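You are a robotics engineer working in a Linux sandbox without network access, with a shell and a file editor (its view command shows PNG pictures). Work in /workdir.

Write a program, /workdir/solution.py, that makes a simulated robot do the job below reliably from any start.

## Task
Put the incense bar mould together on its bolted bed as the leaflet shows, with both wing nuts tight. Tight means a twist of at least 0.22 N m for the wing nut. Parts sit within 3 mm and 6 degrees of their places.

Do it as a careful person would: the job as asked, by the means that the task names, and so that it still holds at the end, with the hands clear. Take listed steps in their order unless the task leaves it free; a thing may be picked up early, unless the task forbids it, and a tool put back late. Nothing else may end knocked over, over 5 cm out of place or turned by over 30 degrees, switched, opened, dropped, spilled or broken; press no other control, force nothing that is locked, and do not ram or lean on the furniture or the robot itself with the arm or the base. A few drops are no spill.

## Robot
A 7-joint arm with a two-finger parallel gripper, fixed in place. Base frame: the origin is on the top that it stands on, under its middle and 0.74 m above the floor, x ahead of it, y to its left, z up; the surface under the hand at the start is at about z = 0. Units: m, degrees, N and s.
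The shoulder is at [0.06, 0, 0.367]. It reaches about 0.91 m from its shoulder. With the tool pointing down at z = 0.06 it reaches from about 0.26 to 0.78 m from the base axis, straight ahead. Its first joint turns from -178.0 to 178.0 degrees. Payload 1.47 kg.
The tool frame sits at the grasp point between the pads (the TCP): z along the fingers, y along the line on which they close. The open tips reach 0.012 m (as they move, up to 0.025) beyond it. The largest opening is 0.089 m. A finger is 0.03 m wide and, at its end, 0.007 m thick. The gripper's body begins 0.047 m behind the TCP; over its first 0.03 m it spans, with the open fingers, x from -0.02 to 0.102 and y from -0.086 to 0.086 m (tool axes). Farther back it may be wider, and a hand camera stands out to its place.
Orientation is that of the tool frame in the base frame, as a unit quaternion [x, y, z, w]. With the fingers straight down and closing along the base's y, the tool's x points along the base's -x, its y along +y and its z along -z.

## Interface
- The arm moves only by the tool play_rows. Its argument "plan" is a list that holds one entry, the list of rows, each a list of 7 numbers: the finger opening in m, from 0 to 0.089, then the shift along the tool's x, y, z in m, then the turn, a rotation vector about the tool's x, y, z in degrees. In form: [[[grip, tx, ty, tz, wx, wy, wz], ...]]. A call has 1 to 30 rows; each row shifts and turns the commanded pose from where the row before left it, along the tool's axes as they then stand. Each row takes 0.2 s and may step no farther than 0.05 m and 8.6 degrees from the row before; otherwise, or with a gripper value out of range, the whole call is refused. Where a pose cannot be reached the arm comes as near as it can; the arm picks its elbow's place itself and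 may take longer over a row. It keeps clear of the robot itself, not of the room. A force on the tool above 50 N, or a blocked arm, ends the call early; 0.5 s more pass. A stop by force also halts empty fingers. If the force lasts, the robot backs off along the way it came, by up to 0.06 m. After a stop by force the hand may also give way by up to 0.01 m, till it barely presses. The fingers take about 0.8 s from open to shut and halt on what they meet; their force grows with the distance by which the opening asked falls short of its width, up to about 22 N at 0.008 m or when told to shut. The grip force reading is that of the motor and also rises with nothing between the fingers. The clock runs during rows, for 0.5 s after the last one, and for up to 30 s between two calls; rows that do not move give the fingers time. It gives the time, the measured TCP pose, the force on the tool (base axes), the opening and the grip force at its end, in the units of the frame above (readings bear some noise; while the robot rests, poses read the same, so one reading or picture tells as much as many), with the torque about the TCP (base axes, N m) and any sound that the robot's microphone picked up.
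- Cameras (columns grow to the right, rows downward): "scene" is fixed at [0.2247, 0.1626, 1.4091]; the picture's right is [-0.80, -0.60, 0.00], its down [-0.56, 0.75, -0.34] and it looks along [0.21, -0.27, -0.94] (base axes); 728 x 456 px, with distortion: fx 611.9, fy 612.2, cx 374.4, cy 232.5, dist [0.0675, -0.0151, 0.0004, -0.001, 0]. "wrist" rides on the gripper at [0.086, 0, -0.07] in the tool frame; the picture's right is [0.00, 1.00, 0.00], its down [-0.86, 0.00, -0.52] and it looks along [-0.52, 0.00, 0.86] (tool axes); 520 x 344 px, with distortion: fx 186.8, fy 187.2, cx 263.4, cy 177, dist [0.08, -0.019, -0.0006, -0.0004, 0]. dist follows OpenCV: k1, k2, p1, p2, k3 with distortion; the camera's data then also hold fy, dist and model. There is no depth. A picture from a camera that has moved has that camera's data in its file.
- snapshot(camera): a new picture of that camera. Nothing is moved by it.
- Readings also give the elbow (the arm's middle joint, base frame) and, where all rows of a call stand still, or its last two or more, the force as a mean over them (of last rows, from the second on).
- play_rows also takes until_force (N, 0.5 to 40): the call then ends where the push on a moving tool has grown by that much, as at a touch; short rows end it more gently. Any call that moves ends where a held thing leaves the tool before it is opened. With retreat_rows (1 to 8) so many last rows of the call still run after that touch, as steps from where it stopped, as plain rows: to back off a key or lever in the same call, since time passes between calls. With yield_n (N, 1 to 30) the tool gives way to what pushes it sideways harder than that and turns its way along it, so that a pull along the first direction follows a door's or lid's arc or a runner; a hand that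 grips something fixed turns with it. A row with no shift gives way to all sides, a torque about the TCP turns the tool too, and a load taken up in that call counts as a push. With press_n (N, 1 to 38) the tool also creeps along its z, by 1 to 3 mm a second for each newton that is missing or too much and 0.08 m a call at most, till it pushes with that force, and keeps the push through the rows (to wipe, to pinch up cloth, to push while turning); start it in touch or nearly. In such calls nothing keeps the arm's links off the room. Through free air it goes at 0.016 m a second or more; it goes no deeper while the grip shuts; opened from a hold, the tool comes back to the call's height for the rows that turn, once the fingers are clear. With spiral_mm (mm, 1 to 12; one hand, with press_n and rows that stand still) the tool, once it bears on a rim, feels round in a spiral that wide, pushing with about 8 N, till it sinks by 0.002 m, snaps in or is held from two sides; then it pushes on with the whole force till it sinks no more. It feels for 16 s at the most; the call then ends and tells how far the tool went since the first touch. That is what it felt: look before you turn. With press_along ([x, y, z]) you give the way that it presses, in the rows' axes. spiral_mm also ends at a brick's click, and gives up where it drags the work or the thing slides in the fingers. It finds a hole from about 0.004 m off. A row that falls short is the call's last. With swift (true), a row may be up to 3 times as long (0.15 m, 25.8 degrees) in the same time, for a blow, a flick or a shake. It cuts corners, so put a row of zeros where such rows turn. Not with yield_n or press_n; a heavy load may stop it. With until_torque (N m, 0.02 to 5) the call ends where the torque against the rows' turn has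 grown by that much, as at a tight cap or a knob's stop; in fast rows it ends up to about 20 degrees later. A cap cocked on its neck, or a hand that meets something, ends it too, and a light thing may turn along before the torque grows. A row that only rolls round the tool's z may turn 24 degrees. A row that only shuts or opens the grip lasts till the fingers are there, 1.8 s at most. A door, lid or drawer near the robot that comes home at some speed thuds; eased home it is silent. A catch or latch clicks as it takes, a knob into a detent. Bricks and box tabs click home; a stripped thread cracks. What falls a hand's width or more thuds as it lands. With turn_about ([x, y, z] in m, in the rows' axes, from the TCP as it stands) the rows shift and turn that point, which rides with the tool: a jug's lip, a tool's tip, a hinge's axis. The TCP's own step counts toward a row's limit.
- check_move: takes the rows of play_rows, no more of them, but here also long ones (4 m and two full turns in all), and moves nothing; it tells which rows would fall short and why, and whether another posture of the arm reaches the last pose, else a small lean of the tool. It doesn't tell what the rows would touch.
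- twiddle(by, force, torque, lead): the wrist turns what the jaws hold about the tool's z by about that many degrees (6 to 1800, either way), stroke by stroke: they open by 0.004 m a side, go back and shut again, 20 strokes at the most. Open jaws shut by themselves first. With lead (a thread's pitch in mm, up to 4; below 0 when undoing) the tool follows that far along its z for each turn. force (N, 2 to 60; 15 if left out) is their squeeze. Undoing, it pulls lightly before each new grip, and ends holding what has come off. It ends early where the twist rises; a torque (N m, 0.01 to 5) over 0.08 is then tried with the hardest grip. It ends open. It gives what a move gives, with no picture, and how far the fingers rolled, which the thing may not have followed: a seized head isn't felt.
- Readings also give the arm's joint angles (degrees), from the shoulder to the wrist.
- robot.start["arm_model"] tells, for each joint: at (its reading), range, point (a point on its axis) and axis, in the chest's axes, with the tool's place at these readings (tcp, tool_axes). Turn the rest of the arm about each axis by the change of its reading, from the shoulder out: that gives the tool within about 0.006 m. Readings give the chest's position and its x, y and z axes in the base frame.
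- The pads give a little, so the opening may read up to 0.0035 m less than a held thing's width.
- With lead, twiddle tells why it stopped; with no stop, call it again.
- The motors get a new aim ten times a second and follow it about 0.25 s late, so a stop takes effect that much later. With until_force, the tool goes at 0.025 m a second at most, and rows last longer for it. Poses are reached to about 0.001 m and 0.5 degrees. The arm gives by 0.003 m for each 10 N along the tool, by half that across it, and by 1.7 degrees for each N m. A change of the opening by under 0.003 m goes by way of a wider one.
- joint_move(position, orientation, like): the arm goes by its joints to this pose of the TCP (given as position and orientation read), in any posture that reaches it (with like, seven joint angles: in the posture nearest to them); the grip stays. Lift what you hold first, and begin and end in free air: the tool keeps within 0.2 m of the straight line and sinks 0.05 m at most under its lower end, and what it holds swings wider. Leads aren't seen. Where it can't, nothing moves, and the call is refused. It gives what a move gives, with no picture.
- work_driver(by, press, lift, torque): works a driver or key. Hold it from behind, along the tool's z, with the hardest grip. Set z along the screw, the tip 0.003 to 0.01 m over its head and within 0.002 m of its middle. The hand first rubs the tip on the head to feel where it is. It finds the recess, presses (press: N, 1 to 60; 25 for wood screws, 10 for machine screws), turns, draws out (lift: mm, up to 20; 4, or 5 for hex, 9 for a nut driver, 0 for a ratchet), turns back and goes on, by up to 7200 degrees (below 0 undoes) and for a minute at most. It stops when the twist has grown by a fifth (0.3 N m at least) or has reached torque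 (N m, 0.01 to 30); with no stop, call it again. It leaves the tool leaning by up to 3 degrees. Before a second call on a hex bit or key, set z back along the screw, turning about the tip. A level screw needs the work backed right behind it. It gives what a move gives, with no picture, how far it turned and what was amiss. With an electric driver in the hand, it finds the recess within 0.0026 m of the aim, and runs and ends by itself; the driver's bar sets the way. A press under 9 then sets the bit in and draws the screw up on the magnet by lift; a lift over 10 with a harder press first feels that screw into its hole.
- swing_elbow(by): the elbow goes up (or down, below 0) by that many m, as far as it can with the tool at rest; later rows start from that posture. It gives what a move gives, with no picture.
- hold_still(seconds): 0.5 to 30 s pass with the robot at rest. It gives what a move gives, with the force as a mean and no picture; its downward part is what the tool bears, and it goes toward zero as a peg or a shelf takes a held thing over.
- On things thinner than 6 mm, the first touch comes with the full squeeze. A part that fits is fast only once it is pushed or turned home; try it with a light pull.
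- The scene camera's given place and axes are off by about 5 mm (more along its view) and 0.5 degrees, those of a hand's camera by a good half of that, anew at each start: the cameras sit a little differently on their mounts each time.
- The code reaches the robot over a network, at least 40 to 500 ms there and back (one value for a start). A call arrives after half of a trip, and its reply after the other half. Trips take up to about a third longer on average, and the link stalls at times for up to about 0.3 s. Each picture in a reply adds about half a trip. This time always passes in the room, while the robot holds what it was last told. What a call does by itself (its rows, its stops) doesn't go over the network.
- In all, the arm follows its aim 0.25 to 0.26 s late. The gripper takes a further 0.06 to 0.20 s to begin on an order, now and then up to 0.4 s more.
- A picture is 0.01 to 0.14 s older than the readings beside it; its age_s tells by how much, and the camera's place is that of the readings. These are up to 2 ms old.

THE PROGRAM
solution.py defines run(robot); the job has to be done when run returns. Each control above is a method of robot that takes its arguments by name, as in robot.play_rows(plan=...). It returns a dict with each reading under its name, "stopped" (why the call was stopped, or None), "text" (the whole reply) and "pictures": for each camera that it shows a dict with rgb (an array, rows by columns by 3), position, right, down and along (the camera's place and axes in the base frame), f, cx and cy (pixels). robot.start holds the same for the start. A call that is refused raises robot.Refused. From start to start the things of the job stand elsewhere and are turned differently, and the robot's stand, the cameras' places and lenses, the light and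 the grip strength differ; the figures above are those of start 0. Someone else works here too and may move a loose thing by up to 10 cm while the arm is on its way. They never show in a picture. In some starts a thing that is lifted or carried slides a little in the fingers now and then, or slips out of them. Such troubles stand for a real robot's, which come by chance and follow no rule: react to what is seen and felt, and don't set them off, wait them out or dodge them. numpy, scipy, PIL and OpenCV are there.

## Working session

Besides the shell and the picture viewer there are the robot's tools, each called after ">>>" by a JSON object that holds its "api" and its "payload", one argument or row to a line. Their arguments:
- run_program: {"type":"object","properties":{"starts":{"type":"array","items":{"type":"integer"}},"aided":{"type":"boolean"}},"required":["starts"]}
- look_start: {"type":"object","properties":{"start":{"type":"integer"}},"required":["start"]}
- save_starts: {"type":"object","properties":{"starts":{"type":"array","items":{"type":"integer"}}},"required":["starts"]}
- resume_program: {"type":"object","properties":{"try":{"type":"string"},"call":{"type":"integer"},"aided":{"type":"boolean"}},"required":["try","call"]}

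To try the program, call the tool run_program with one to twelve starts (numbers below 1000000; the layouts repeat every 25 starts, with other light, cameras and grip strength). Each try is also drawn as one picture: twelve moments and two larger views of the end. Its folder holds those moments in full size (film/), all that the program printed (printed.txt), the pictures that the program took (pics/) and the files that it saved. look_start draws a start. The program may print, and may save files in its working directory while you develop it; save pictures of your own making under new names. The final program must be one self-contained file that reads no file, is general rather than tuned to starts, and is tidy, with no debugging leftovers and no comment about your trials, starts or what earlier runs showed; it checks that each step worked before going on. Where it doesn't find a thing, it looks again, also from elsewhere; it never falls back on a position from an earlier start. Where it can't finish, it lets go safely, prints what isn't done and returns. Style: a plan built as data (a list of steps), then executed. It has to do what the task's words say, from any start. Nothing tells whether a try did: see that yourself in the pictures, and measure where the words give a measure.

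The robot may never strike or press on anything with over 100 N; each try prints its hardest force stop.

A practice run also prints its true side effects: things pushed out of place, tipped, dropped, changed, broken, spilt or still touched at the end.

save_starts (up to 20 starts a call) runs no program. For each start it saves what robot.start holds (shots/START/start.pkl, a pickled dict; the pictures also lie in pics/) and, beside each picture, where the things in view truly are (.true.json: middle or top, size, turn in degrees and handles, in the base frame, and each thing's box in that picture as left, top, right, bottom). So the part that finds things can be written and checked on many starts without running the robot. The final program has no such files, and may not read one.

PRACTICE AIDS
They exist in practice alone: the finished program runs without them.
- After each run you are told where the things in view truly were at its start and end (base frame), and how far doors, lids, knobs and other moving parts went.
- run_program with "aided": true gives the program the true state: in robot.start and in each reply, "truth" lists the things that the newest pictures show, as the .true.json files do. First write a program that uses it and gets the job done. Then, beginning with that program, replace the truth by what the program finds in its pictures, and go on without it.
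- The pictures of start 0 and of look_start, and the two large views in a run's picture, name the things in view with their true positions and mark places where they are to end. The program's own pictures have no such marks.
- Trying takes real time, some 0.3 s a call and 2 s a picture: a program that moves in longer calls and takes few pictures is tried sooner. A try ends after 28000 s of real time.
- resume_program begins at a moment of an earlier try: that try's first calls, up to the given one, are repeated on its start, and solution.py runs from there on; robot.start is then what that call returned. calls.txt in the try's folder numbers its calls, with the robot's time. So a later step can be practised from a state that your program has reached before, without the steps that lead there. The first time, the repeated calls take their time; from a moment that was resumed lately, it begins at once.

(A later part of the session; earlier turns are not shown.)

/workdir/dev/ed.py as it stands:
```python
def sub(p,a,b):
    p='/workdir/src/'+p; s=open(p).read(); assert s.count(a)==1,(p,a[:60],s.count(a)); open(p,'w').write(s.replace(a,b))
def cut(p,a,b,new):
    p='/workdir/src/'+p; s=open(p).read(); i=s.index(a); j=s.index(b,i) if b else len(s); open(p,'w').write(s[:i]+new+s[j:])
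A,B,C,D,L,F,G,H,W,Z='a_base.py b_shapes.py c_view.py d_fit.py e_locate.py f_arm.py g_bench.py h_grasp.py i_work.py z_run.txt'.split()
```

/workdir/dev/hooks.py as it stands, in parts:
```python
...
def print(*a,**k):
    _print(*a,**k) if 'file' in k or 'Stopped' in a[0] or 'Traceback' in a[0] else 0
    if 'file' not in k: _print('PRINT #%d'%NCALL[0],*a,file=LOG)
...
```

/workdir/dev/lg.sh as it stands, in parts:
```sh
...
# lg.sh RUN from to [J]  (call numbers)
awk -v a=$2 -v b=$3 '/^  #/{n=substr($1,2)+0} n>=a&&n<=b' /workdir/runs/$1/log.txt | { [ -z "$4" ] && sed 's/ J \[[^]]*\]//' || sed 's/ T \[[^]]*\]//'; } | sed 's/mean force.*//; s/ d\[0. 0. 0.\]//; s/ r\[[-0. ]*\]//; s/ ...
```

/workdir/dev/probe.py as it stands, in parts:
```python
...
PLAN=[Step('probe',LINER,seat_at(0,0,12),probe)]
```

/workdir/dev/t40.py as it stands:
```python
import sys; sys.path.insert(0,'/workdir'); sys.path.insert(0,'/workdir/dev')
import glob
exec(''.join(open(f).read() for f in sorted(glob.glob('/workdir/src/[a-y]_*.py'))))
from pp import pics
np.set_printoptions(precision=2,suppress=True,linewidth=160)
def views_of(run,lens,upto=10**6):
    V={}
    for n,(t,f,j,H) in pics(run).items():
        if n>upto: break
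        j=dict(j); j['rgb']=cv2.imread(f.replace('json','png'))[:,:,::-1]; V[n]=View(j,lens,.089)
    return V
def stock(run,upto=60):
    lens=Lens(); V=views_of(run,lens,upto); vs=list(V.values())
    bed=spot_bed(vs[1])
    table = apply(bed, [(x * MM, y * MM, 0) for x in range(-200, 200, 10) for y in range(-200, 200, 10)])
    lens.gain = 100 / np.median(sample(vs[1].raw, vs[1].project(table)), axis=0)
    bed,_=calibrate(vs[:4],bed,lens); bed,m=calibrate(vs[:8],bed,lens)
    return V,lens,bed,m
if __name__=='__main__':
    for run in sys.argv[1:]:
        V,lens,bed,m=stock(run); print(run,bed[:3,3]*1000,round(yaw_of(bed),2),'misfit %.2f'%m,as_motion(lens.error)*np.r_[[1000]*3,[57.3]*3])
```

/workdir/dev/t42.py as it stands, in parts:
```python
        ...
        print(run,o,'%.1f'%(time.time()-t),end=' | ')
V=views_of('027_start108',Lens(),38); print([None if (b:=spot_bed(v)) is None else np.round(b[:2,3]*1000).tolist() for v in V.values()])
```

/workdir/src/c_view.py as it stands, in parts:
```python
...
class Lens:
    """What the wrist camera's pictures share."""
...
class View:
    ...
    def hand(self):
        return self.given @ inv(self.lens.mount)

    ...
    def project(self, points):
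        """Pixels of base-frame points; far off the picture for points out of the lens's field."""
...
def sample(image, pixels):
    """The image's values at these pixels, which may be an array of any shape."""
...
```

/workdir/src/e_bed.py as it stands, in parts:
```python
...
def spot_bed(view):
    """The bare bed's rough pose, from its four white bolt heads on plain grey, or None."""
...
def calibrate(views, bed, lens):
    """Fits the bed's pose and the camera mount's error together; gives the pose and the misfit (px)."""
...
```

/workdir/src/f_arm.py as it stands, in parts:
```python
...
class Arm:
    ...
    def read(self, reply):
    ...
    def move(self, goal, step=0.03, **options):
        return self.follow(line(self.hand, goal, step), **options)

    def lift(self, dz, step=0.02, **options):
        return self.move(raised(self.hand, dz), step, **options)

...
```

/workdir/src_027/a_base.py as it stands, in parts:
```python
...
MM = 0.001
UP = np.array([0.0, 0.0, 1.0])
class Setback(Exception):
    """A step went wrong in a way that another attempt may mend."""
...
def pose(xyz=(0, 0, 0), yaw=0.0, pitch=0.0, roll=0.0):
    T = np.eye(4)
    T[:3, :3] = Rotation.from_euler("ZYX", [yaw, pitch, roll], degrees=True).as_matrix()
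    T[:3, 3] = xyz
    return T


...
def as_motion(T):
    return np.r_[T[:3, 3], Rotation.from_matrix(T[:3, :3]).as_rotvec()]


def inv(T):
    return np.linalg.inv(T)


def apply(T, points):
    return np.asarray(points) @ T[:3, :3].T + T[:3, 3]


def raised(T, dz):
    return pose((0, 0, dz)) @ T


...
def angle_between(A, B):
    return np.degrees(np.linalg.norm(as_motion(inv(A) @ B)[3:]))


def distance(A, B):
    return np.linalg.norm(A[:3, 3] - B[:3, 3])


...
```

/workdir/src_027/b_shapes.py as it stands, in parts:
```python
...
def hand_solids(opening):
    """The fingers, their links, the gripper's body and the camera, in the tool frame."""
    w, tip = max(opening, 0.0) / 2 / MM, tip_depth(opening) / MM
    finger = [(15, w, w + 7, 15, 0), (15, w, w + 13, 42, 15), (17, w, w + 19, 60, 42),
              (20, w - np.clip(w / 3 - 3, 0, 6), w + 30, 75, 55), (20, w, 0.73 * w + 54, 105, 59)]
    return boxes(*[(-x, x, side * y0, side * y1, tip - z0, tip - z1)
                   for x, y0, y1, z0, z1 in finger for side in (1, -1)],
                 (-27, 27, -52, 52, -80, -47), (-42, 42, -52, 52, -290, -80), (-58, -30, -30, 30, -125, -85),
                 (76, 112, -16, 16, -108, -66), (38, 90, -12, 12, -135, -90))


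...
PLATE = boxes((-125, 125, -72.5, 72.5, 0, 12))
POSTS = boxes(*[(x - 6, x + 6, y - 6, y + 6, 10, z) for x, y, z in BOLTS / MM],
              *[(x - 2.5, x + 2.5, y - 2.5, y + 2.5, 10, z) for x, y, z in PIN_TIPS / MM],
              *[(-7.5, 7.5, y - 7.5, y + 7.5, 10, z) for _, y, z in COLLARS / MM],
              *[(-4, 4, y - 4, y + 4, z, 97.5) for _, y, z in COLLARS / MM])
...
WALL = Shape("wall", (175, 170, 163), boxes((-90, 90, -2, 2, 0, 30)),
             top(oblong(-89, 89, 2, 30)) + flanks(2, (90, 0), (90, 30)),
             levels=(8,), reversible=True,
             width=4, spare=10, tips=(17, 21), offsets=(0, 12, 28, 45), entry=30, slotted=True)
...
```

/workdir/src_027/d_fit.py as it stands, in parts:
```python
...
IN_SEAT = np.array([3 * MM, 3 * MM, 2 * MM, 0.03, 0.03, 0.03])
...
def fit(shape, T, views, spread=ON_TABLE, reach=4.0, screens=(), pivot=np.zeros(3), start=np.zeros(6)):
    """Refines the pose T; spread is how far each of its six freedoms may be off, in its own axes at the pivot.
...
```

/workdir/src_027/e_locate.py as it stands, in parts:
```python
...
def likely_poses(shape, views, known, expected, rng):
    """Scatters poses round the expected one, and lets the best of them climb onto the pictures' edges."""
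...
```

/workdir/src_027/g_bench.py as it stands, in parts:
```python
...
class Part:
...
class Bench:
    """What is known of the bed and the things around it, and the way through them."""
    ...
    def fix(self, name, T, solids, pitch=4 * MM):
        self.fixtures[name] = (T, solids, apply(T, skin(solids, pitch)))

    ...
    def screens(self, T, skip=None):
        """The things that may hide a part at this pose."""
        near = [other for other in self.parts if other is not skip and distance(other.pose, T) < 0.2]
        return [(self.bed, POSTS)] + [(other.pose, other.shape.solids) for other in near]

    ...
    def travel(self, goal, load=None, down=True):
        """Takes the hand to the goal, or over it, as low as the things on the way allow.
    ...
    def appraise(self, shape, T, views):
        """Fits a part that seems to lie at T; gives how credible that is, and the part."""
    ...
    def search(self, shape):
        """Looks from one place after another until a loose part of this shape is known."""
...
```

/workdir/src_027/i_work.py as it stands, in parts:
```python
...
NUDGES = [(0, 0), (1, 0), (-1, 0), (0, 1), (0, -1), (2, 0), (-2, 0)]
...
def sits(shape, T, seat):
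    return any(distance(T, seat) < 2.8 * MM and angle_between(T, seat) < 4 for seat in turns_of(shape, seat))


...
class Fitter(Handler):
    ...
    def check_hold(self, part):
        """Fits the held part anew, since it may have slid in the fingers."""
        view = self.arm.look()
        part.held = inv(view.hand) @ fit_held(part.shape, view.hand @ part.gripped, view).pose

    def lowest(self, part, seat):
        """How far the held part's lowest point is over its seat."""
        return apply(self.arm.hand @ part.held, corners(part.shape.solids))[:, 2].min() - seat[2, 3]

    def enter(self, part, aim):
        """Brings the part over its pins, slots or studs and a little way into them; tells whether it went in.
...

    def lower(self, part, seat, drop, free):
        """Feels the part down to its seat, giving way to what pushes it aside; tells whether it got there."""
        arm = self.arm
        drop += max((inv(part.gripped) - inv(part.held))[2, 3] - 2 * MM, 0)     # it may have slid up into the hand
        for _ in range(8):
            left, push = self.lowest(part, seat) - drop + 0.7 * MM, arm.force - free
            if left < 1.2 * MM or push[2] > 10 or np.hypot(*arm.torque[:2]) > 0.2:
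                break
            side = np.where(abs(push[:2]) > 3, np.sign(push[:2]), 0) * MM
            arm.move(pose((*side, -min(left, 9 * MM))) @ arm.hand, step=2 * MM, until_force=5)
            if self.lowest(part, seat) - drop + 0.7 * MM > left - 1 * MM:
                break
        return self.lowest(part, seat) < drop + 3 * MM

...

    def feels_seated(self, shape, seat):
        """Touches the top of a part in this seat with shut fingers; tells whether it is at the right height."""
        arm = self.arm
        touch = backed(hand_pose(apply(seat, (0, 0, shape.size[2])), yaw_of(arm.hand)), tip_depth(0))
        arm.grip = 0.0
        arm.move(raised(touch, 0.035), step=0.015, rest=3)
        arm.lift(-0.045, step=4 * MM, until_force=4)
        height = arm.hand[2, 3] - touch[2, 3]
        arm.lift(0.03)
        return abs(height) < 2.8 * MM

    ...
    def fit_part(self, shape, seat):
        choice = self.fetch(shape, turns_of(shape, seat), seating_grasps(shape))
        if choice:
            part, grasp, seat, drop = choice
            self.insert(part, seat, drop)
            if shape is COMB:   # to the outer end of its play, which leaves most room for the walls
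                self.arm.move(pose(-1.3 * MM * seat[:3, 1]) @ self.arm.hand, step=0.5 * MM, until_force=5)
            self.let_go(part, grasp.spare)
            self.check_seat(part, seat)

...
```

```bash
cd /workdir; python - <<'E'
import glob,re,numpy as np,collections
S=collections.defaultdict(list)
for f in sorted(glob.glob('/workdir/runs/02[0-8]*/log.txt')):
    L=open(f).read().split('\n')
    for i,l in enumerate(L):
        if l.startswith('insert wall'):
            g=[m for m in L[:i] if m.startswith('  at [')][-1]; v=[float(x) for x in re.search(r'grasp \[([^]]*)\]',g)[1].split()]
            key=(abs(round(v[0])),round(v[2]-25.2),re.search(r'lean (\d+)',g)[1]); o='';t=[]
            for m in L[i+1:]:
                if 'check_hold TRUE' in m: t.append(re.search(r'tilt (\S+)',m)[1])
                if 'enter False' in m or 'lower False' in m: o+='f'
                if m.startswith('PRINT') or m.startswith('FORCED'): o+='.' if 'Done' in m else 'D' if 'FORCED' in m else 'G' if 'go in' in m else 'S' if 'slipped' in m else 'X'; break
            S[key].append(o+('(%s)'%t[0] if t and t[0] not in('0','1','180','179') else ''))
for k in sorted(S): print(k,dict(collections.Counter(S[k])))
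E
python dev/pp.py 027_start122 150 215 | cut -c1-60 | paste - - ; python dev/pp.py 027_start101 215 300 | cut -c1-60 | paste - -
```

```text
(0, 17, '0') {'D': 7, 'fX': 1, 'fD': 1, 'fffffffG': 2, '.': 3, 'f.': 2, 'ff.': 1, 'S': 1, 'fS': 2}
(0, 17, '1') {'ffX': 1}
(0, 17, '14') {'D': 1}
(0, 21, '0') {'D': 5, '.': 6, 'f.': 2, 'S': 1}
(3, 24, '15') {'.': 6, 'D': 1}
(5, 21, '30') {'.': 2, 'D': 1}
(17, 25, '32') {'.': 1}
(28, 17, '0') {'D': 3, 'f.': 1, '.': 13, 'ff.': 2, 'ff.(4)': 1, '.(3)': 1}
(28, 17, '11') {'.': 1}
(28, 17, '18') {'.': 1}
(28, 21, '0') {'D': 3, '.': 4, '.(4)': 1, 'f.(4)': 1}
(31, 20, '15') {'.': 1}
(42, 24, '15') {'.': 9, 'f.': 1, 'D': 3, 'f.(3)': 1, 'fffffffG(4)': 1, '.(2)': 2}
(42, 24, '4') {'D': 1, '.': 1}
(45, 17, '0') {'.': 28, 'fX': 1, 'D': 11, 'f.': 5, 'S': 2, 'fS': 1, 'f.(177)': 1, 'ff.': 1, 'fffff.': 1, 'f.(2)': 1, 'f.(4)': 1}
(45, 17, '10') {'D': 1, '.': 1}
(45, 17, '11') {'.': 1}
(45, 17, '12') {'.': 1}
(45, 17, '13') {'D': 1}
(45, 17, '17') {'.': 1}
(45, 17, '4') {'D': 2}
(45, 17, '5') {'D': 1}
(45, 21, '0') {'.': 8, 'D': 2, 'f.': 1, 'f.(3)': 1, 'S': 1, 'fG(22)': 1}
(45, 21, '10') {'.': 1}
(45, 21, '11') {'.': 1}
(45, 21, '14') {'D': 1, '.': 1}
(45, 21, '15') {'.': 1}
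(45, 21, '5') {'D': 1}
159 275.6 [465.5  72.8 105.1] [ 44.8   0.3 179.9]	161 277.2 [464.6  72.1 102.8] [  44.7   -5.1 -179.7]
167 288.4 [465.2  72.3  91.6] [ 45.1  -0.9 180. ]	169 290.3 [465.2  71.4 102.5] [ 44.6  -4.4 180. ]
180 307.2 [465.1  72.7  83.2] [ 45.   -0.  179.9]	182 309.0 [465.3  72.2 132.8] [ 45.   -0.  179.9]
186 317.4 [558.7 359.3 108.4] [  40.8    0.2 -179.9]	188 320.2 [560.4 360.9  66.7] [  41.3    0.1 -179.9]
194 331.2 [451.4  85.8 105.7] [ 44.8   0.3 179.7]	196 332.8 [450.4  83.6 103.5] [  44.9   -5.4 -179.7]
210 353.5 [451.3  84.   85.1] [  44.8   -0.2 -180. ]	212 355.4 [450.6  83.3 136.6] [ 44.8  -0.3 180. ]
215 446.4 [ 372.7 -261.3  108.2] [   0.    -3.8 -179.7]	218 451.1 [ 372.7 -261.4  107.9] [   0.    -3.8 -179.7]
220 453.6 [ 374.7 -260.3  107.5] [ -0.   -3.7 179.8]	227 463.3 [ 373.4 -261.2  107. ] [  -0.    -3.9 -179.9]
229 465.8 [ 375.8 -260.8  107.8] [  -0.    -3.9 -179.9]	234 473.0 [ 374.7 -262.4  107.9] [ -0.   -3.9 179.6]
236 475.5 [ 374.4 -259.9  107.3] [  -0.    -4.1 -179.9]	239 479.9 [ 373.7 -259.1  107.7] [  -0.    -4.1 -179.9]
241 482.4 [ 372.1 -260.1  107.3] [  -0.    -4.1 -179.9]	246 489.4 [ 371.7 -262.1  108.2] [ -0.1  -4.4 179.9]
248 492.0 [ 376.5 -261.4  106.4] [  -0.1   -4.  -180. ]	257 509.7 [ 376.8 -260.4   94.1] [   0.3   -2.9 -179.8]
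267 533.8 [458.5 -71.  214.2] [ 69.8   3.  179.7]	269 537.7 [ 370.3 -122.7  176.5] [  29.9  -31.8 -179.9]
271 543.7 [456.7 -72.1 213.9] [ -90.     3.  -179.7]	275 558.0 [491.6 -43.7  99.6] [ 39.6  -0.1 180. ]
277 561.4 [490.2 -44.4  60.3] [ 39.7  -0.  180. ]	287 580.4 [ 382.6 -263.5  106.8] [  0.1   0.  179.8]
289 582.9 [ 378.2 -259.4  103.2] [  -0.4   -5.3 -179.7]	
```

```bash
cd /workdir; python - <<'E'
import glob,re,numpy as np,collections
for f in sorted(glob.glob('/workdir/runs/02[1-8]*/log.txt')):
    L=open(f).read().split('\n')
    for i,l in enumerate(L):
        if l.startswith('insert wall') or l.startswith('insert rammer'):
            o=[];tb='';bad=False
            for k,m in enumerate(L[i+1:]):
                if 'check_hold TRUE' in m: r=re.search(r'belief \[([^]]*)\] tilt (\S+) \(belief ([\d.]+)',m); v=np.array(r[1].split(),float); t=float(r[2]); tb='%.0f,%.0f,%.0f/%+.0f'%(*v,min(t,180-t)-float(r[3]))
                if '-> enter' in m or '-> lower False' in m:
                    p=L[i+k]; st='low' if 'lower' in m else 'ok' if 'True' in m else 'FRONT' if 'until_torque' in p else 'REAR'; bad|=st!='ok'; o.append(st+'('+tb+')')
                if m.startswith('PRINT') or m.startswith('FORCED'): n=m.split()[1]; break
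            if bad: print(f.split('/')[3].replace('start',''),l[7:10],n,*o[:4],len(o))
E
```

```text
021_26 wal #209 ok(0,-0,0/-0) low(0,-0,0/-0) ok(0,-0,0/-0) low(0,-0,0/-0) 13
021_26 ram #463 ok(0,-0,0/+1) ok(1,-1,-0/-0) ok(2,-1,-1/-0) low(2,-1,-1/-0) 5
021_26 ram #463 ok(1,-1,-0/-0) ok(2,-1,-1/-0) low(2,-1,-1/-0) ok(2,-0,-0/-0) 4
021_26 ram #463 ok(2,-1,-1/-0) low(2,-1,-1/-0) ok(2,-0,-0/-0) 3
021_30 wal #208 ok(-0,0,-0/+0) ok(0,0,-0/+0) FRONT(1,0,-0/+0) ok(1,2,-0/-0) 5
021_30 wal #208 ok(0,0,-0/+0) FRONT(1,0,-0/+0) ok(1,2,-0/-0) ok(-0,0,-0/+1) 4
021_30 wal #208 FRONT(1,0,-0/+0) ok(1,2,-0/-0) ok(-0,0,-0/+1) 3
021_32 wal #293 ok(-2,1,1/-0) low(-2,1,1/-0) ok(-1,0,1/+0) low(-1,0,1/+0) 8
021_34 ram #351 REAR(1,1,-2/+0) REAR(2,0,8/-0) REAR(2,0,9/+0) REAR(2,0,8/+0) 7
021_34 ram #396 ok(1,1,-2/+0) low(1,1,-2/+0) ok(2,1,17/-4) low(2,1,17/-4) 4
021_34 ram #433 ok(-1,-1,-2/-0) low(-1,-1,-2/-0) 2
021_34 ram #500 REAR(-9,2,-46/-6) REAR(-11,3,-46/-6) REAR(-11,4,-46/-6) REAR(-10,3,-47/-6) 4
021_34 ram #571 REAR(1,1,-1/-0) REAR(2,0,8/-1) REAR(2,1,8/-1) REAR(2,0,8/+0) 7
021_34 ram #644 REAR(1,1,-2/-0) REAR(2,1,7/-2) REAR(1,1,7/-1) REAR(1,0,8/-1) 7
021_34 ram #695 REAR(1,0,-1/-0) ok(2,0,20/+0) low(2,0,20/+0) REAR(2,1,11/+2) 4
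021_34 ram #760 REAR(1,1,-2/+0) REAR(2,1,12/-0) REAR(2,0,12/-2) REAR(2,1,12/-2) 6
021_34 ram #853 REAR(3,1,0/+1) REAR(3,1,8/-3) REAR(3,1,8/-3) REAR(4,1,8/-4) 5
021_34 ram #925 REAR(1,1,-2/-0) REAR(2,1,8/-2) REAR(2,1,7/-2) REAR(1,0,7/-1) 7
021_36 wal #264 ok(1,0,-1/+1) low(1,0,-1/+1) ok(1,0,0/-0) low(1,0,0/-0) 14
021_38 wal #199 ok(1,-0,1/+0) ok(1,0,-0/+0) ok(2,1,0/-0) low(2,1,0/-0) 5
021_38 wal #199 ok(1,0,-0/+0) ok(2,1,0/-0) low(2,1,0/-0) ok(2,1,0/-0) 4
021_38 wal #199 ok(2,1,0/-0) low(2,1,0/-0) ok(2,1,0/-0) 3
021_38 wal #330 ok(-2,-0,0/+0) low(-2,-0,0/+0) ok(-2,-1,1/+0) 3
021_43 wal #252 ok(0,-1,1/+0) ok(1,-1,1/+1) ok(1,-1,-0/+0) FRONT(1,-0,-0/+1) 5
021_43 wal #252 ok(1,-1,1/+1) ok(1,-1,-0/+0) FRONT(1,-0,-0/+1) ok(1,-1,-0/+1) 4
021_43 wal #252 ok(1,-1,-0/+0) FRONT(1,-0,-0/+1) ok(1,-1,-0/+1) 3
021_43 wal #252 FRONT(1,-0,-0/+1) ok(1,-1,-0/+1) 2
021_43 ram #375 ok(1,-1,1/+0) REAR(1,-1,0/+0) ok(1,-1,1/+0) low(1,-1,1/+0) 8
021_43 ram #375 REAR(1,-1,0/+0) ok(1,-1,1/+0) low(1,-1,1/+0) ok(1,-0,1/+0) 7
021_43 ram #375 FRONT(2,-1,-0/+0) FRONT(1,-1,-0/+0) ok(1,-1,-0/+0) 3
022_25 wal #357 FRONT(-0,-0,-0/-1) ok(0,-1,0/-0) low(0,-1,0/-0) ok(0,-0,-0/+0) 4
022_25 ram #471 REAR(1,-1,0/+1) ok(0,-1,0/+0) 2
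022_27 wal #201 ok(1,0,-0/-0) low(1,0,-0/-0) FRONT(1,0,0/+0) ok(1,0,-0/+0) 4
022_27 wal #293 REAR(0,0,0/+1) ok(0,0,1/+1) low(0,0,1/+1) ok(0,1,0/+0) 4
022_27 wal #328 ok(-1,1,-4/+3) low(-1,1,-4/+3) ok(-0,1,-3/+3) 3
022_27 ram #423 REAR(-0,1,-1/+0) ok(-0,1,-0/+0) 2
022_39 wal #166 FRONT(-1,1,-0/+0) ok(-1,0,-0/-0) 2
022_39 wal #254 FRONT(-0,1,0/+1) ok(-0,0,0/+1) low(-0,0,0/+1) FRONT(-0,0,1/-0) 9
022_39 ram #476 ok(1,0,1/+1) low(1,0,1/+1) ok(0,1,1/+0) 3
022_42 wal #203 ok(1,1,-0/+0) low(1,1,-0/+0) ok(1,0,0/+0) 3
022_44 ram #423 REAR(2,-0,-1/-0) ok(1,-0,-1/-0) 2
023_16 wal #293 ok(1,1,-3/+4) low(1,1,-3/+4) ok(2,1,-6/+7) low(2,1,-6/+7) 14
023_23 wal #205 ok(-1,-1,-0/+0) low(-1,-1,-0/+0) ok(-1,-1,-1/-0) 3
023_23 wal #245 FRONT(1,-0,0/+1) ok(1,-0,0/+0) 2
023_23 wal #291 ok(0,-0,-2/+2) low(0,-0,-2/+2) ok(3,1,-2/-1) 3
023_47 wal #174 ok(-1,-1,-0/+0) low(-1,-1,-0/+0) ok(-2,-1,0/-0) 3
023_47 wal #235 ok(-1,-1,-0/-0) low(-1,-1,-0/-0) ok(-1,-1,-0/+0) 3
024_40 wal #377 ok(-0,0,-1/+0) low(-0,0,-1/+0) ok(1,-0,0/-0) low(1,-0,0/-0) 5
024_45 wal #291 ok(-1,1,0/+0) low(-1,1,0/+0) ok(-1,0,0/-0) 3
024_45 wal #368 REAR(0,-10,-7/+31) 1
028_108 wal #184 FRONT(1,-0,-4/+3) ok(1,-0,-4/+3) 2
```

```bash
cd /workdir; for r in 023_start47 022_start42 024_start45 023_start23 024_start40; do echo == $r; grep -m2 -B7 "lower False" runs/$r/log.txt | grep "#" | sed 's/ J \[[^]]*\]//; s/mean force.*//; s/ r\[[-0. ]*\]//; s/; the commanded.*//; s/the force on the tool changed.*/TOUCH/; s/ play//; s/{.until_\(.\)[a-z]*.: \([0-9.]*\)}/U\1\2/; s/  */ /g' | cut -c1-160; done
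```

```text
== 023_start47
 #151 t291 n13 d[ 3.4 -0.5 12.1] r[-0.2 -5.3 -0.1] Ut0.15 p [452.8 83.4 85.4] F [2.3, 2.5, -0.6] T [0.07, -0.08, -0.02] w3.9
 #152 t292 n5 d[ 0.1 -0. 9. ] Uf5 p [453.3 83.4 76.9] F [2.9, 3.0, -0.2] T [0.06, -0.05, 0.0] w3.9
 #153 t294 n5 d[ 0.1 -0. 9. ] Uf5 p [453.5 83.4 68.9] F [2.9, 3.8, 1.2] T [0.04, 0.06, -0.04] w3.9
 #154 t296 n5 d[ 0.8 -0.7 9. ] Uf5 p [453. 83.6 65. ] F [2.5, 1.3, 0.6] T [0.03, -0.03, 0.04] w3.9 stopped in row 4: TOUCH
 #155 t297 n3 d[ 0.1 -0. 5.2] Uf5 p [453.2 83.4 65. ] F [2.6, 2.1, 0.3] T [0.07, -0.09, 0.0] w3.9 stopped in row 3: TOUCH
 #217 t403 n10 d[-0.3 -0. 9. ] Uf3 p [439.6 95.9 99.5] F [-0.9, -0.8, -0.9] T [0.02, -0.03, -0.02] w4.2
 #218 t404 n4 d[-3.7 -0.4 -0. ] r[ 0.1 -0. 0.1] Uf5 p [437.4 94.4 100.6] F [2.6, 2.1, -1.1] T [0.1, -0.11, 0.03] w4.2
 #219 t408 n14 d[ 4.1 0.1 12.8] r[ 0.2 -5.5 0.1] Ut0.15 p [440.6 97.5 87.7] F [2.0, 1.9, -1.2] T [0.18, -0.16, 0.06] w4.2
== 022_start42
 #180 t416 n2 d[-1. 0. -0.1] p [ 477.1 -278.7 103.7] F [0.1, 0.0, -0.7] T [-0.03, -0.02, -0.02] w4.2
 #181 t417 n2 d[ 1. -0. 0.1] p [ 478.6 -279.4 104.1] F [0.3, -0.9, 0.2] T [-0.03, -0.04, -0.02] w4.2
 #182 t420 n10 d[-0.8 -0. 9. ] Uf3 p [ 478.2 -279.3 95.5] F [0.3, -0.6, -0.6] T [-0.01, -0.05, -0.02] w4.2
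 #183 t422 n5 d[-4.1 -0.7 -0.6] r[ 0.1 0.1 -0.2] Uf5 p [ 475.3 -278.1 95.6] F [2.6, -1.2, -1.2] T [-0.04, -0.12, 0.09] w4.2
 #184 t425 n13 d[ 3. 0.5 11.6] r[ 0.3 -5. 0. ] Ut0.15 p [ 478.8 -278.3 84.4] F [4.7, 0.5, -0.9] T [-0.03, -0.24, -0.01] w4.2
== 024_start45
 #268 t651 n2 d[-0.7 0.7 -0.1] p [451. 81.9 105.6] F [-0.2, -0.5, 0.0] T [0.04, -0.01, 0.0] w4.2
 #269 t652 n2 d[ 0.7 -0.7 0.1] p [450.6 82.7 105.4] F [-0.3, 0.1, -1.4] T [0.06, -0.02, -0.01] w4.2
 #270 t655 n10 d[-0.8 -0. 9. ] Uf3 p [451.1 83.1 97.5] F [-0.3, 0.1, 0.0] T [0.03, -0.04, 0.01] w4.2
 #271 t657 n5 d[-4. 0.7 -0.3] r[ 0.2 -0. 0.1] Uf5 p [449.1 80.8 98.2] F [2.1, 1.7, -0.7] T [0.1, -0.12, -0.01] w4.2
 #272 t660 n13 d[ 3.3 0.5 12.5] r[ 0.3 -5.4 0.4] Ut0.15 p [452.4 82.8 84.8] F [4.9, 2.4, -0.9] T [0.13, -0.19, 0.1] w4.2
== 023_start23
 #182 t345 n2 d[-1. 0. -0.] p [ 461.2 -212.1 108.2] F [0.4, 0.1, -1.2] T [-0.01, -0.01, -0.03] w4.2
 #183 t346 n2 d[-0. -1. -0.] p [ 461.2 -211. 108. ] F [0.9, -0.5, -0.4] T [0.01, -0.02, 0.01] w4.2
 #184 t348 n9 d[-0. 0. 8.2] Uf3 p [ 460.9 -210.1 100.2] F [0.6, -0.2, -0.6] T [-0.01, -0.02, 0.04] w4.2
 #185 t350 n3 d[-2.9 0.4 -0. ] r[-0. -0. -0.1] Uf5 p [ 459. -210.3 101.2] F [3.0, -0.6, 0.3] T [0.02, -0.18, -0.01] w4.2
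 #186 t353 n12 d[ 4.6 0.2 11.1] r[-0. -5.5 -0.1] Ut0.15 p [ 463. -210.5 89.6] F [3.9, -0.9, -0.3] T [-0.03, -0.2, -0.03] w4.2
 #267 t503 n13 d[ 4.3 -0.6 12.1] r[ 0.3 -5.2 -0. ] Ut0.15 p [ 479.6 -192.8 86. ] F [-1.6, -1.6, -0.3] T [-0.08, -0.02, 0.02] w3.9
 #268 t505 n5 d[0.1 0. 9. ] Uf5 p [ 478.7 -192.7 77. ] F [-0.1, -1.4, -1.5] T [0.0, -0.03, -0.02] w3.9
 #269 t507 n5 d[0. 0. 9.] Uf5 p [ 478.5 -192.8 68.6] F [0.7, -3.1, 0.0] T [-0.08, 0.0, 0.01] w3.9
 #270 t508 n5 d[0.1 1. 8.1] Uf5 p [ 478.3 -192.7 65.5] F [-0.6, -0.9, 0.5] T [-0.02, 0.04, 0.0] w3.9 stopped in row 4: TOUCH
 #271 t510 n3 d[0.1 0. 4.8] Uf5 p [ 478.6 -192.8 65.5] F [-0.5, -0.8, 0.2] T [-0.02, -0.05, 0.05] w3.9 stopped in row 3: TOUCH
== 024_start40
 #351 t879 n11 d[ 3.6 -0.7 10.3] r[ 0.1 -5.3 -0. ] Ut0.15 p [ 462.7 -245.7 84.5] F [2.4, 0.4, 1.0] T [0.0, -0.02, 0.02] w4.1
 #352 t881 n5 d[0. 0. 9.] Uf5 p [ 462.5 -245.8 76.4] F [2.6, 0.3, -0.5] T [-0.02, 0.0, 0.03] w4.1
 #353 t883 n5 d[0. 0. 9.] Uf5 p [ 462.2 -245.8 66.1] F [1.5, -0.3, -0.4] T [-0.03, -0.01, 0.04] w4.1
 #354 t884 n4 d[0. 0. 7.4] Uf5 p [ 462.5 -246. 64.6] F [0.3, -1.0, 0.3] T [0.02, -0.04, 0.0] w4.1 stopped in row 3: TOUCH
 #355 t886 n4 d[0. 0. 6.] Uf5 p [ 462.6 -245.9 64.6] F [0.0, -0.1, 0.5] T [-0.02, -0.01, 0.03] w4.1 stopped in row 3: TOUCH
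 #360 t896 n9 d[-0.8 0. 8.8] Uf3 p [ 460.8 -245.9 94.3] F [-0.6, -1.0, -1.2] T [0.0, 0.0, 0.03] w4.1
 #361 t897 n4 d[-3.9 0.6 -0.1] r[-0.1 -0.1 -0.1] Uf5 p [ 458.6 -246. 94.2] F [2.8, 0.5, -0.1] T [0.07, -0.19, -0.12] w4.1
 #362 t900 n11 d[ 2.5 0.5 10.4] r[ 0.2 -5.1 0.3] Ut0.15 p [ 462. -246.7 84.5] F [4.2, 0.5, -0.9] T [0.03, -0.23, -0.06] w4.1
```

```bash
cd /workdir; cat > /tmp/e.py <<'E'
exec(open('/workdir/dev/ed.py').read())
sub(B,'[(15, w, w + 7, 15, 0), (15, w, w + 13, 42, 15),','[(15, w, w + 7, 42, 0), (10, w, w + 14, 42, 7),')
cut(W,'    def lower(self','    def feels_seated','''    def lower(self, part, seat, floor, free):
        """Feels the part down to its seat, or the hand to its floor, giving way sideways; tells whether it got there."""
        arm = self.arm
        drop = max(floor - arm.hand[2, 3] + self.lowest(part, seat), 0)
        for _ in range(8):
            left, push = self.lowest(part, seat) - drop + 0.5 * MM, arm.force - free
            lever = (seat[2, 3] + part.shape.entry * MM - arm.hand[2, 3]) * UP
            if left < 1.2 * MM or push[2] > 10 or np.hypot(*(arm.torque - np.cross(lever, push))[:2]) > 0.2:
                break
            side = np.where(abs(push[:2]) > 2.5, np.sign(push[:2]), 0) * MM
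            arm.move(pose((*side, -min(left, 9 * MM))) @ arm.hand, step=2 * MM, until_force=5)
            if self.lowest(part, seat) - drop > left - 1.5 * MM:
                break
        return self.lowest(part, seat) < drop + 3 * MM

    def insert(self, part, seat, floor):
        arm, shape = self.arm, part.shape
        self.bench.travel(raised(seat, shape.entry * MM + 0.016) @ inv(part.held), part)
        self.check_hold(part)
        free, held = arm.force, part.held
        for nudge in NUDGES:
            if self.enter(part, seat @ pose(np.r_[nudge, 0] * MM)) and self.lower(part, seat, floor, free):
                return
            arm.lift((shape.entry + 4) * MM - self.lowest(part, seat), step=0.01, rest=1)
            self.check_hold(part)
            if distance(part.held, held) > 5 * MM or angle_between(part.held, held) > 4:
                break
        self.bench.doubtful = True
        raise Setback(f"the {shape.name} does not go in")

''')
sub(W,'            self.insert(part, seat, drop)\n','            self.insert(part, seat, (seat @ grasp.hand)[2, 3] + drop)\n')
E
python /tmp/e.py; cd dev; cat > t43.py <<'E'
from t40 import *
def bench_for(run,ns,nsteps):
    lens=Lens(); V=views_of(run,lens); vs=[V[n] for n in ns] if ns else list(V.values())[:8]
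    bed=spot_bed(vs[1])
    table = apply(bed, [(x * MM, y * MM, 0) for x in range(-200, 200, 10) for y in range(-200, 200, 10)])
    lens.gain = 100 / np.median(sample(vs[1].raw, vs[1].project(table)), axis=0)
    bed,_=calibrate(vs[:4],bed,lens); bed,m=calibrate(vs[:8],bed,lens)
    b=Bench(None); b.bed=bed; b.fix('plate',bed,PLATE); b.fix('posts',bed,POSTS); b.parts=[Part(s.shape,bed@s.seat,seat=bed@s.seat) for s in PLAN[:nsteps]]
    for v in V.values(): v.opening=.017
    return b,V
def rep(b,vs):
    o=[]
    for p in b.parts:
        f=fit(p.shape,p.seat,vs,IN_SEAT,2.5,b.screens(p.seat,p)); o.append('%s %.2f/%.2f%s'%(p.shape.name[:3],f.match,f.seen,'' if sits(p.shape,f.pose,p.seat) else '!'))
    print(*o,sep=' | ')
if __name__=='__main__':
    b,V=bench_for('027_start108',(28,30,34,38,40,42,44,46),8)
    for n in (307,326,345): rep(b,[V[n+k] for k in (0,2,4)])
    rep(b,[V[297],V[299]])
    b,V=bench_for('027_start110',None,5); rep(b,[V[n] for n in (197,199,201)]); rep(b,[V[153],V[155]])
    import time
    p=b.parts.pop(3); vs=[V[n] for n in (197,199,201)]
    merit,part=max((b.appraise(WALL,T,vs) for T in likely_poses(WALL,vs,b.parts,p.pose,b.rng)),key=lambda x:x[0]); print(merit,as_motion(inv(b.bed)@part.pose)*np.r_[[1000]*3,[57.3]*3])
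    for run in ('027_start113','027_start120','027_start122','027_start101'):
        b,V=bench_for(run,None,13); ks=list(V); rep(b,[V[k] for k in ks[-2:]])
E
python t43.py
```

```text
lin 0.51/0.19 | end 0.89/1.00 | end 0.87/1.00 | wal 1.00/1.00 | wal 1.00/1.00 | wal 1.00/1.00 | wal 1.00/1.00 | ram 0.81/0.96
lin 0.19/0.19 | end 0.89/1.00 | end 0.88/1.00 | wal 1.00/1.00 | wal 1.00/1.00 | wal 0.98/1.00 | wal 1.00/1.00 | ram 0.81/0.86
lin 0.49/0.19 | end 0.89/1.00 | end 0.88/1.00 | wal 1.00/1.00 | wal 1.00/1.00 | wal 1.00/1.00 | wal 1.00/1.00 | ram 0.79/0.86
lin 0.00/0.00 | end 0.94/1.00 | end 0.96/0.45 | wal 1.00/0.96 | wal 1.00/0.65 | wal 0.98/0.92 | wal 1.00/0.74 | ram 0.65/0.78
lin 0.59/0.35 | end 0.86/1.00 | end 0.90/0.97 | wal 0.20/0.73 | wal 0.97/0.81
lin 0.81/0.28 | end 0.88/1.00 | end 0.84/0.47! | wal 0.03/0.60 | wal 0.91/1.00
1.0 [  94.02  150.44    0.98    0.     -0.   -164.98]
lin 0.12/0.22 | end 0.97/1.00 | end 0.87/0.77 | wal 0.88/0.65 | wal 1.00/0.62 | wal 0.91/0.66 | wal 1.00/0.62 | ram 0.40/0.46 | ram 0.60/0.43 | ram 0.73/0.44 | pre 0.92/0.62 | win 0.63/0.96 | win 0.85/1.00!
lin 0.00/0.00 | end 0.92/1.00 | end 0.85/0.90 | wal 0.97/0.81 | wal 0.99/0.81 | wal 0.90/0.79 | wal 1.00/0.78 | ram 0.62/0.61 | ram 0.55/0.40 | ram 0.54/0.44 | pre 0.90/0.64 | win 0.50/0.96 | win 0.64/1.00
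lin 0.15/0.23 | end 0.98/1.00 | end 0.83/0.78 | wal 0.90/0.81 | wal 0.99/0.79 | wal 0.91/0.65 | wal 1.00/0.80 | ram 0.41/0.46 | ram 0.40/0.42 | ram 0.53/0.45 | pre 0.87/0.66 | win 0.53/0.96 | win 0.68/1.00
lin 0.00/0.00 | end 0.92/1.00 | end 0.82/0.78 | wal 0.90/0.81 | wal 0.99/0.79 | wal 0.89/0.66 | wal 1.00/0.79 | ram 0.48/0.59 | ram 0.36/0.46 | ram 0.57/0.38 | pre 0.90/0.62 | win 0.87/0.96 | win 0.89/1.00!
```

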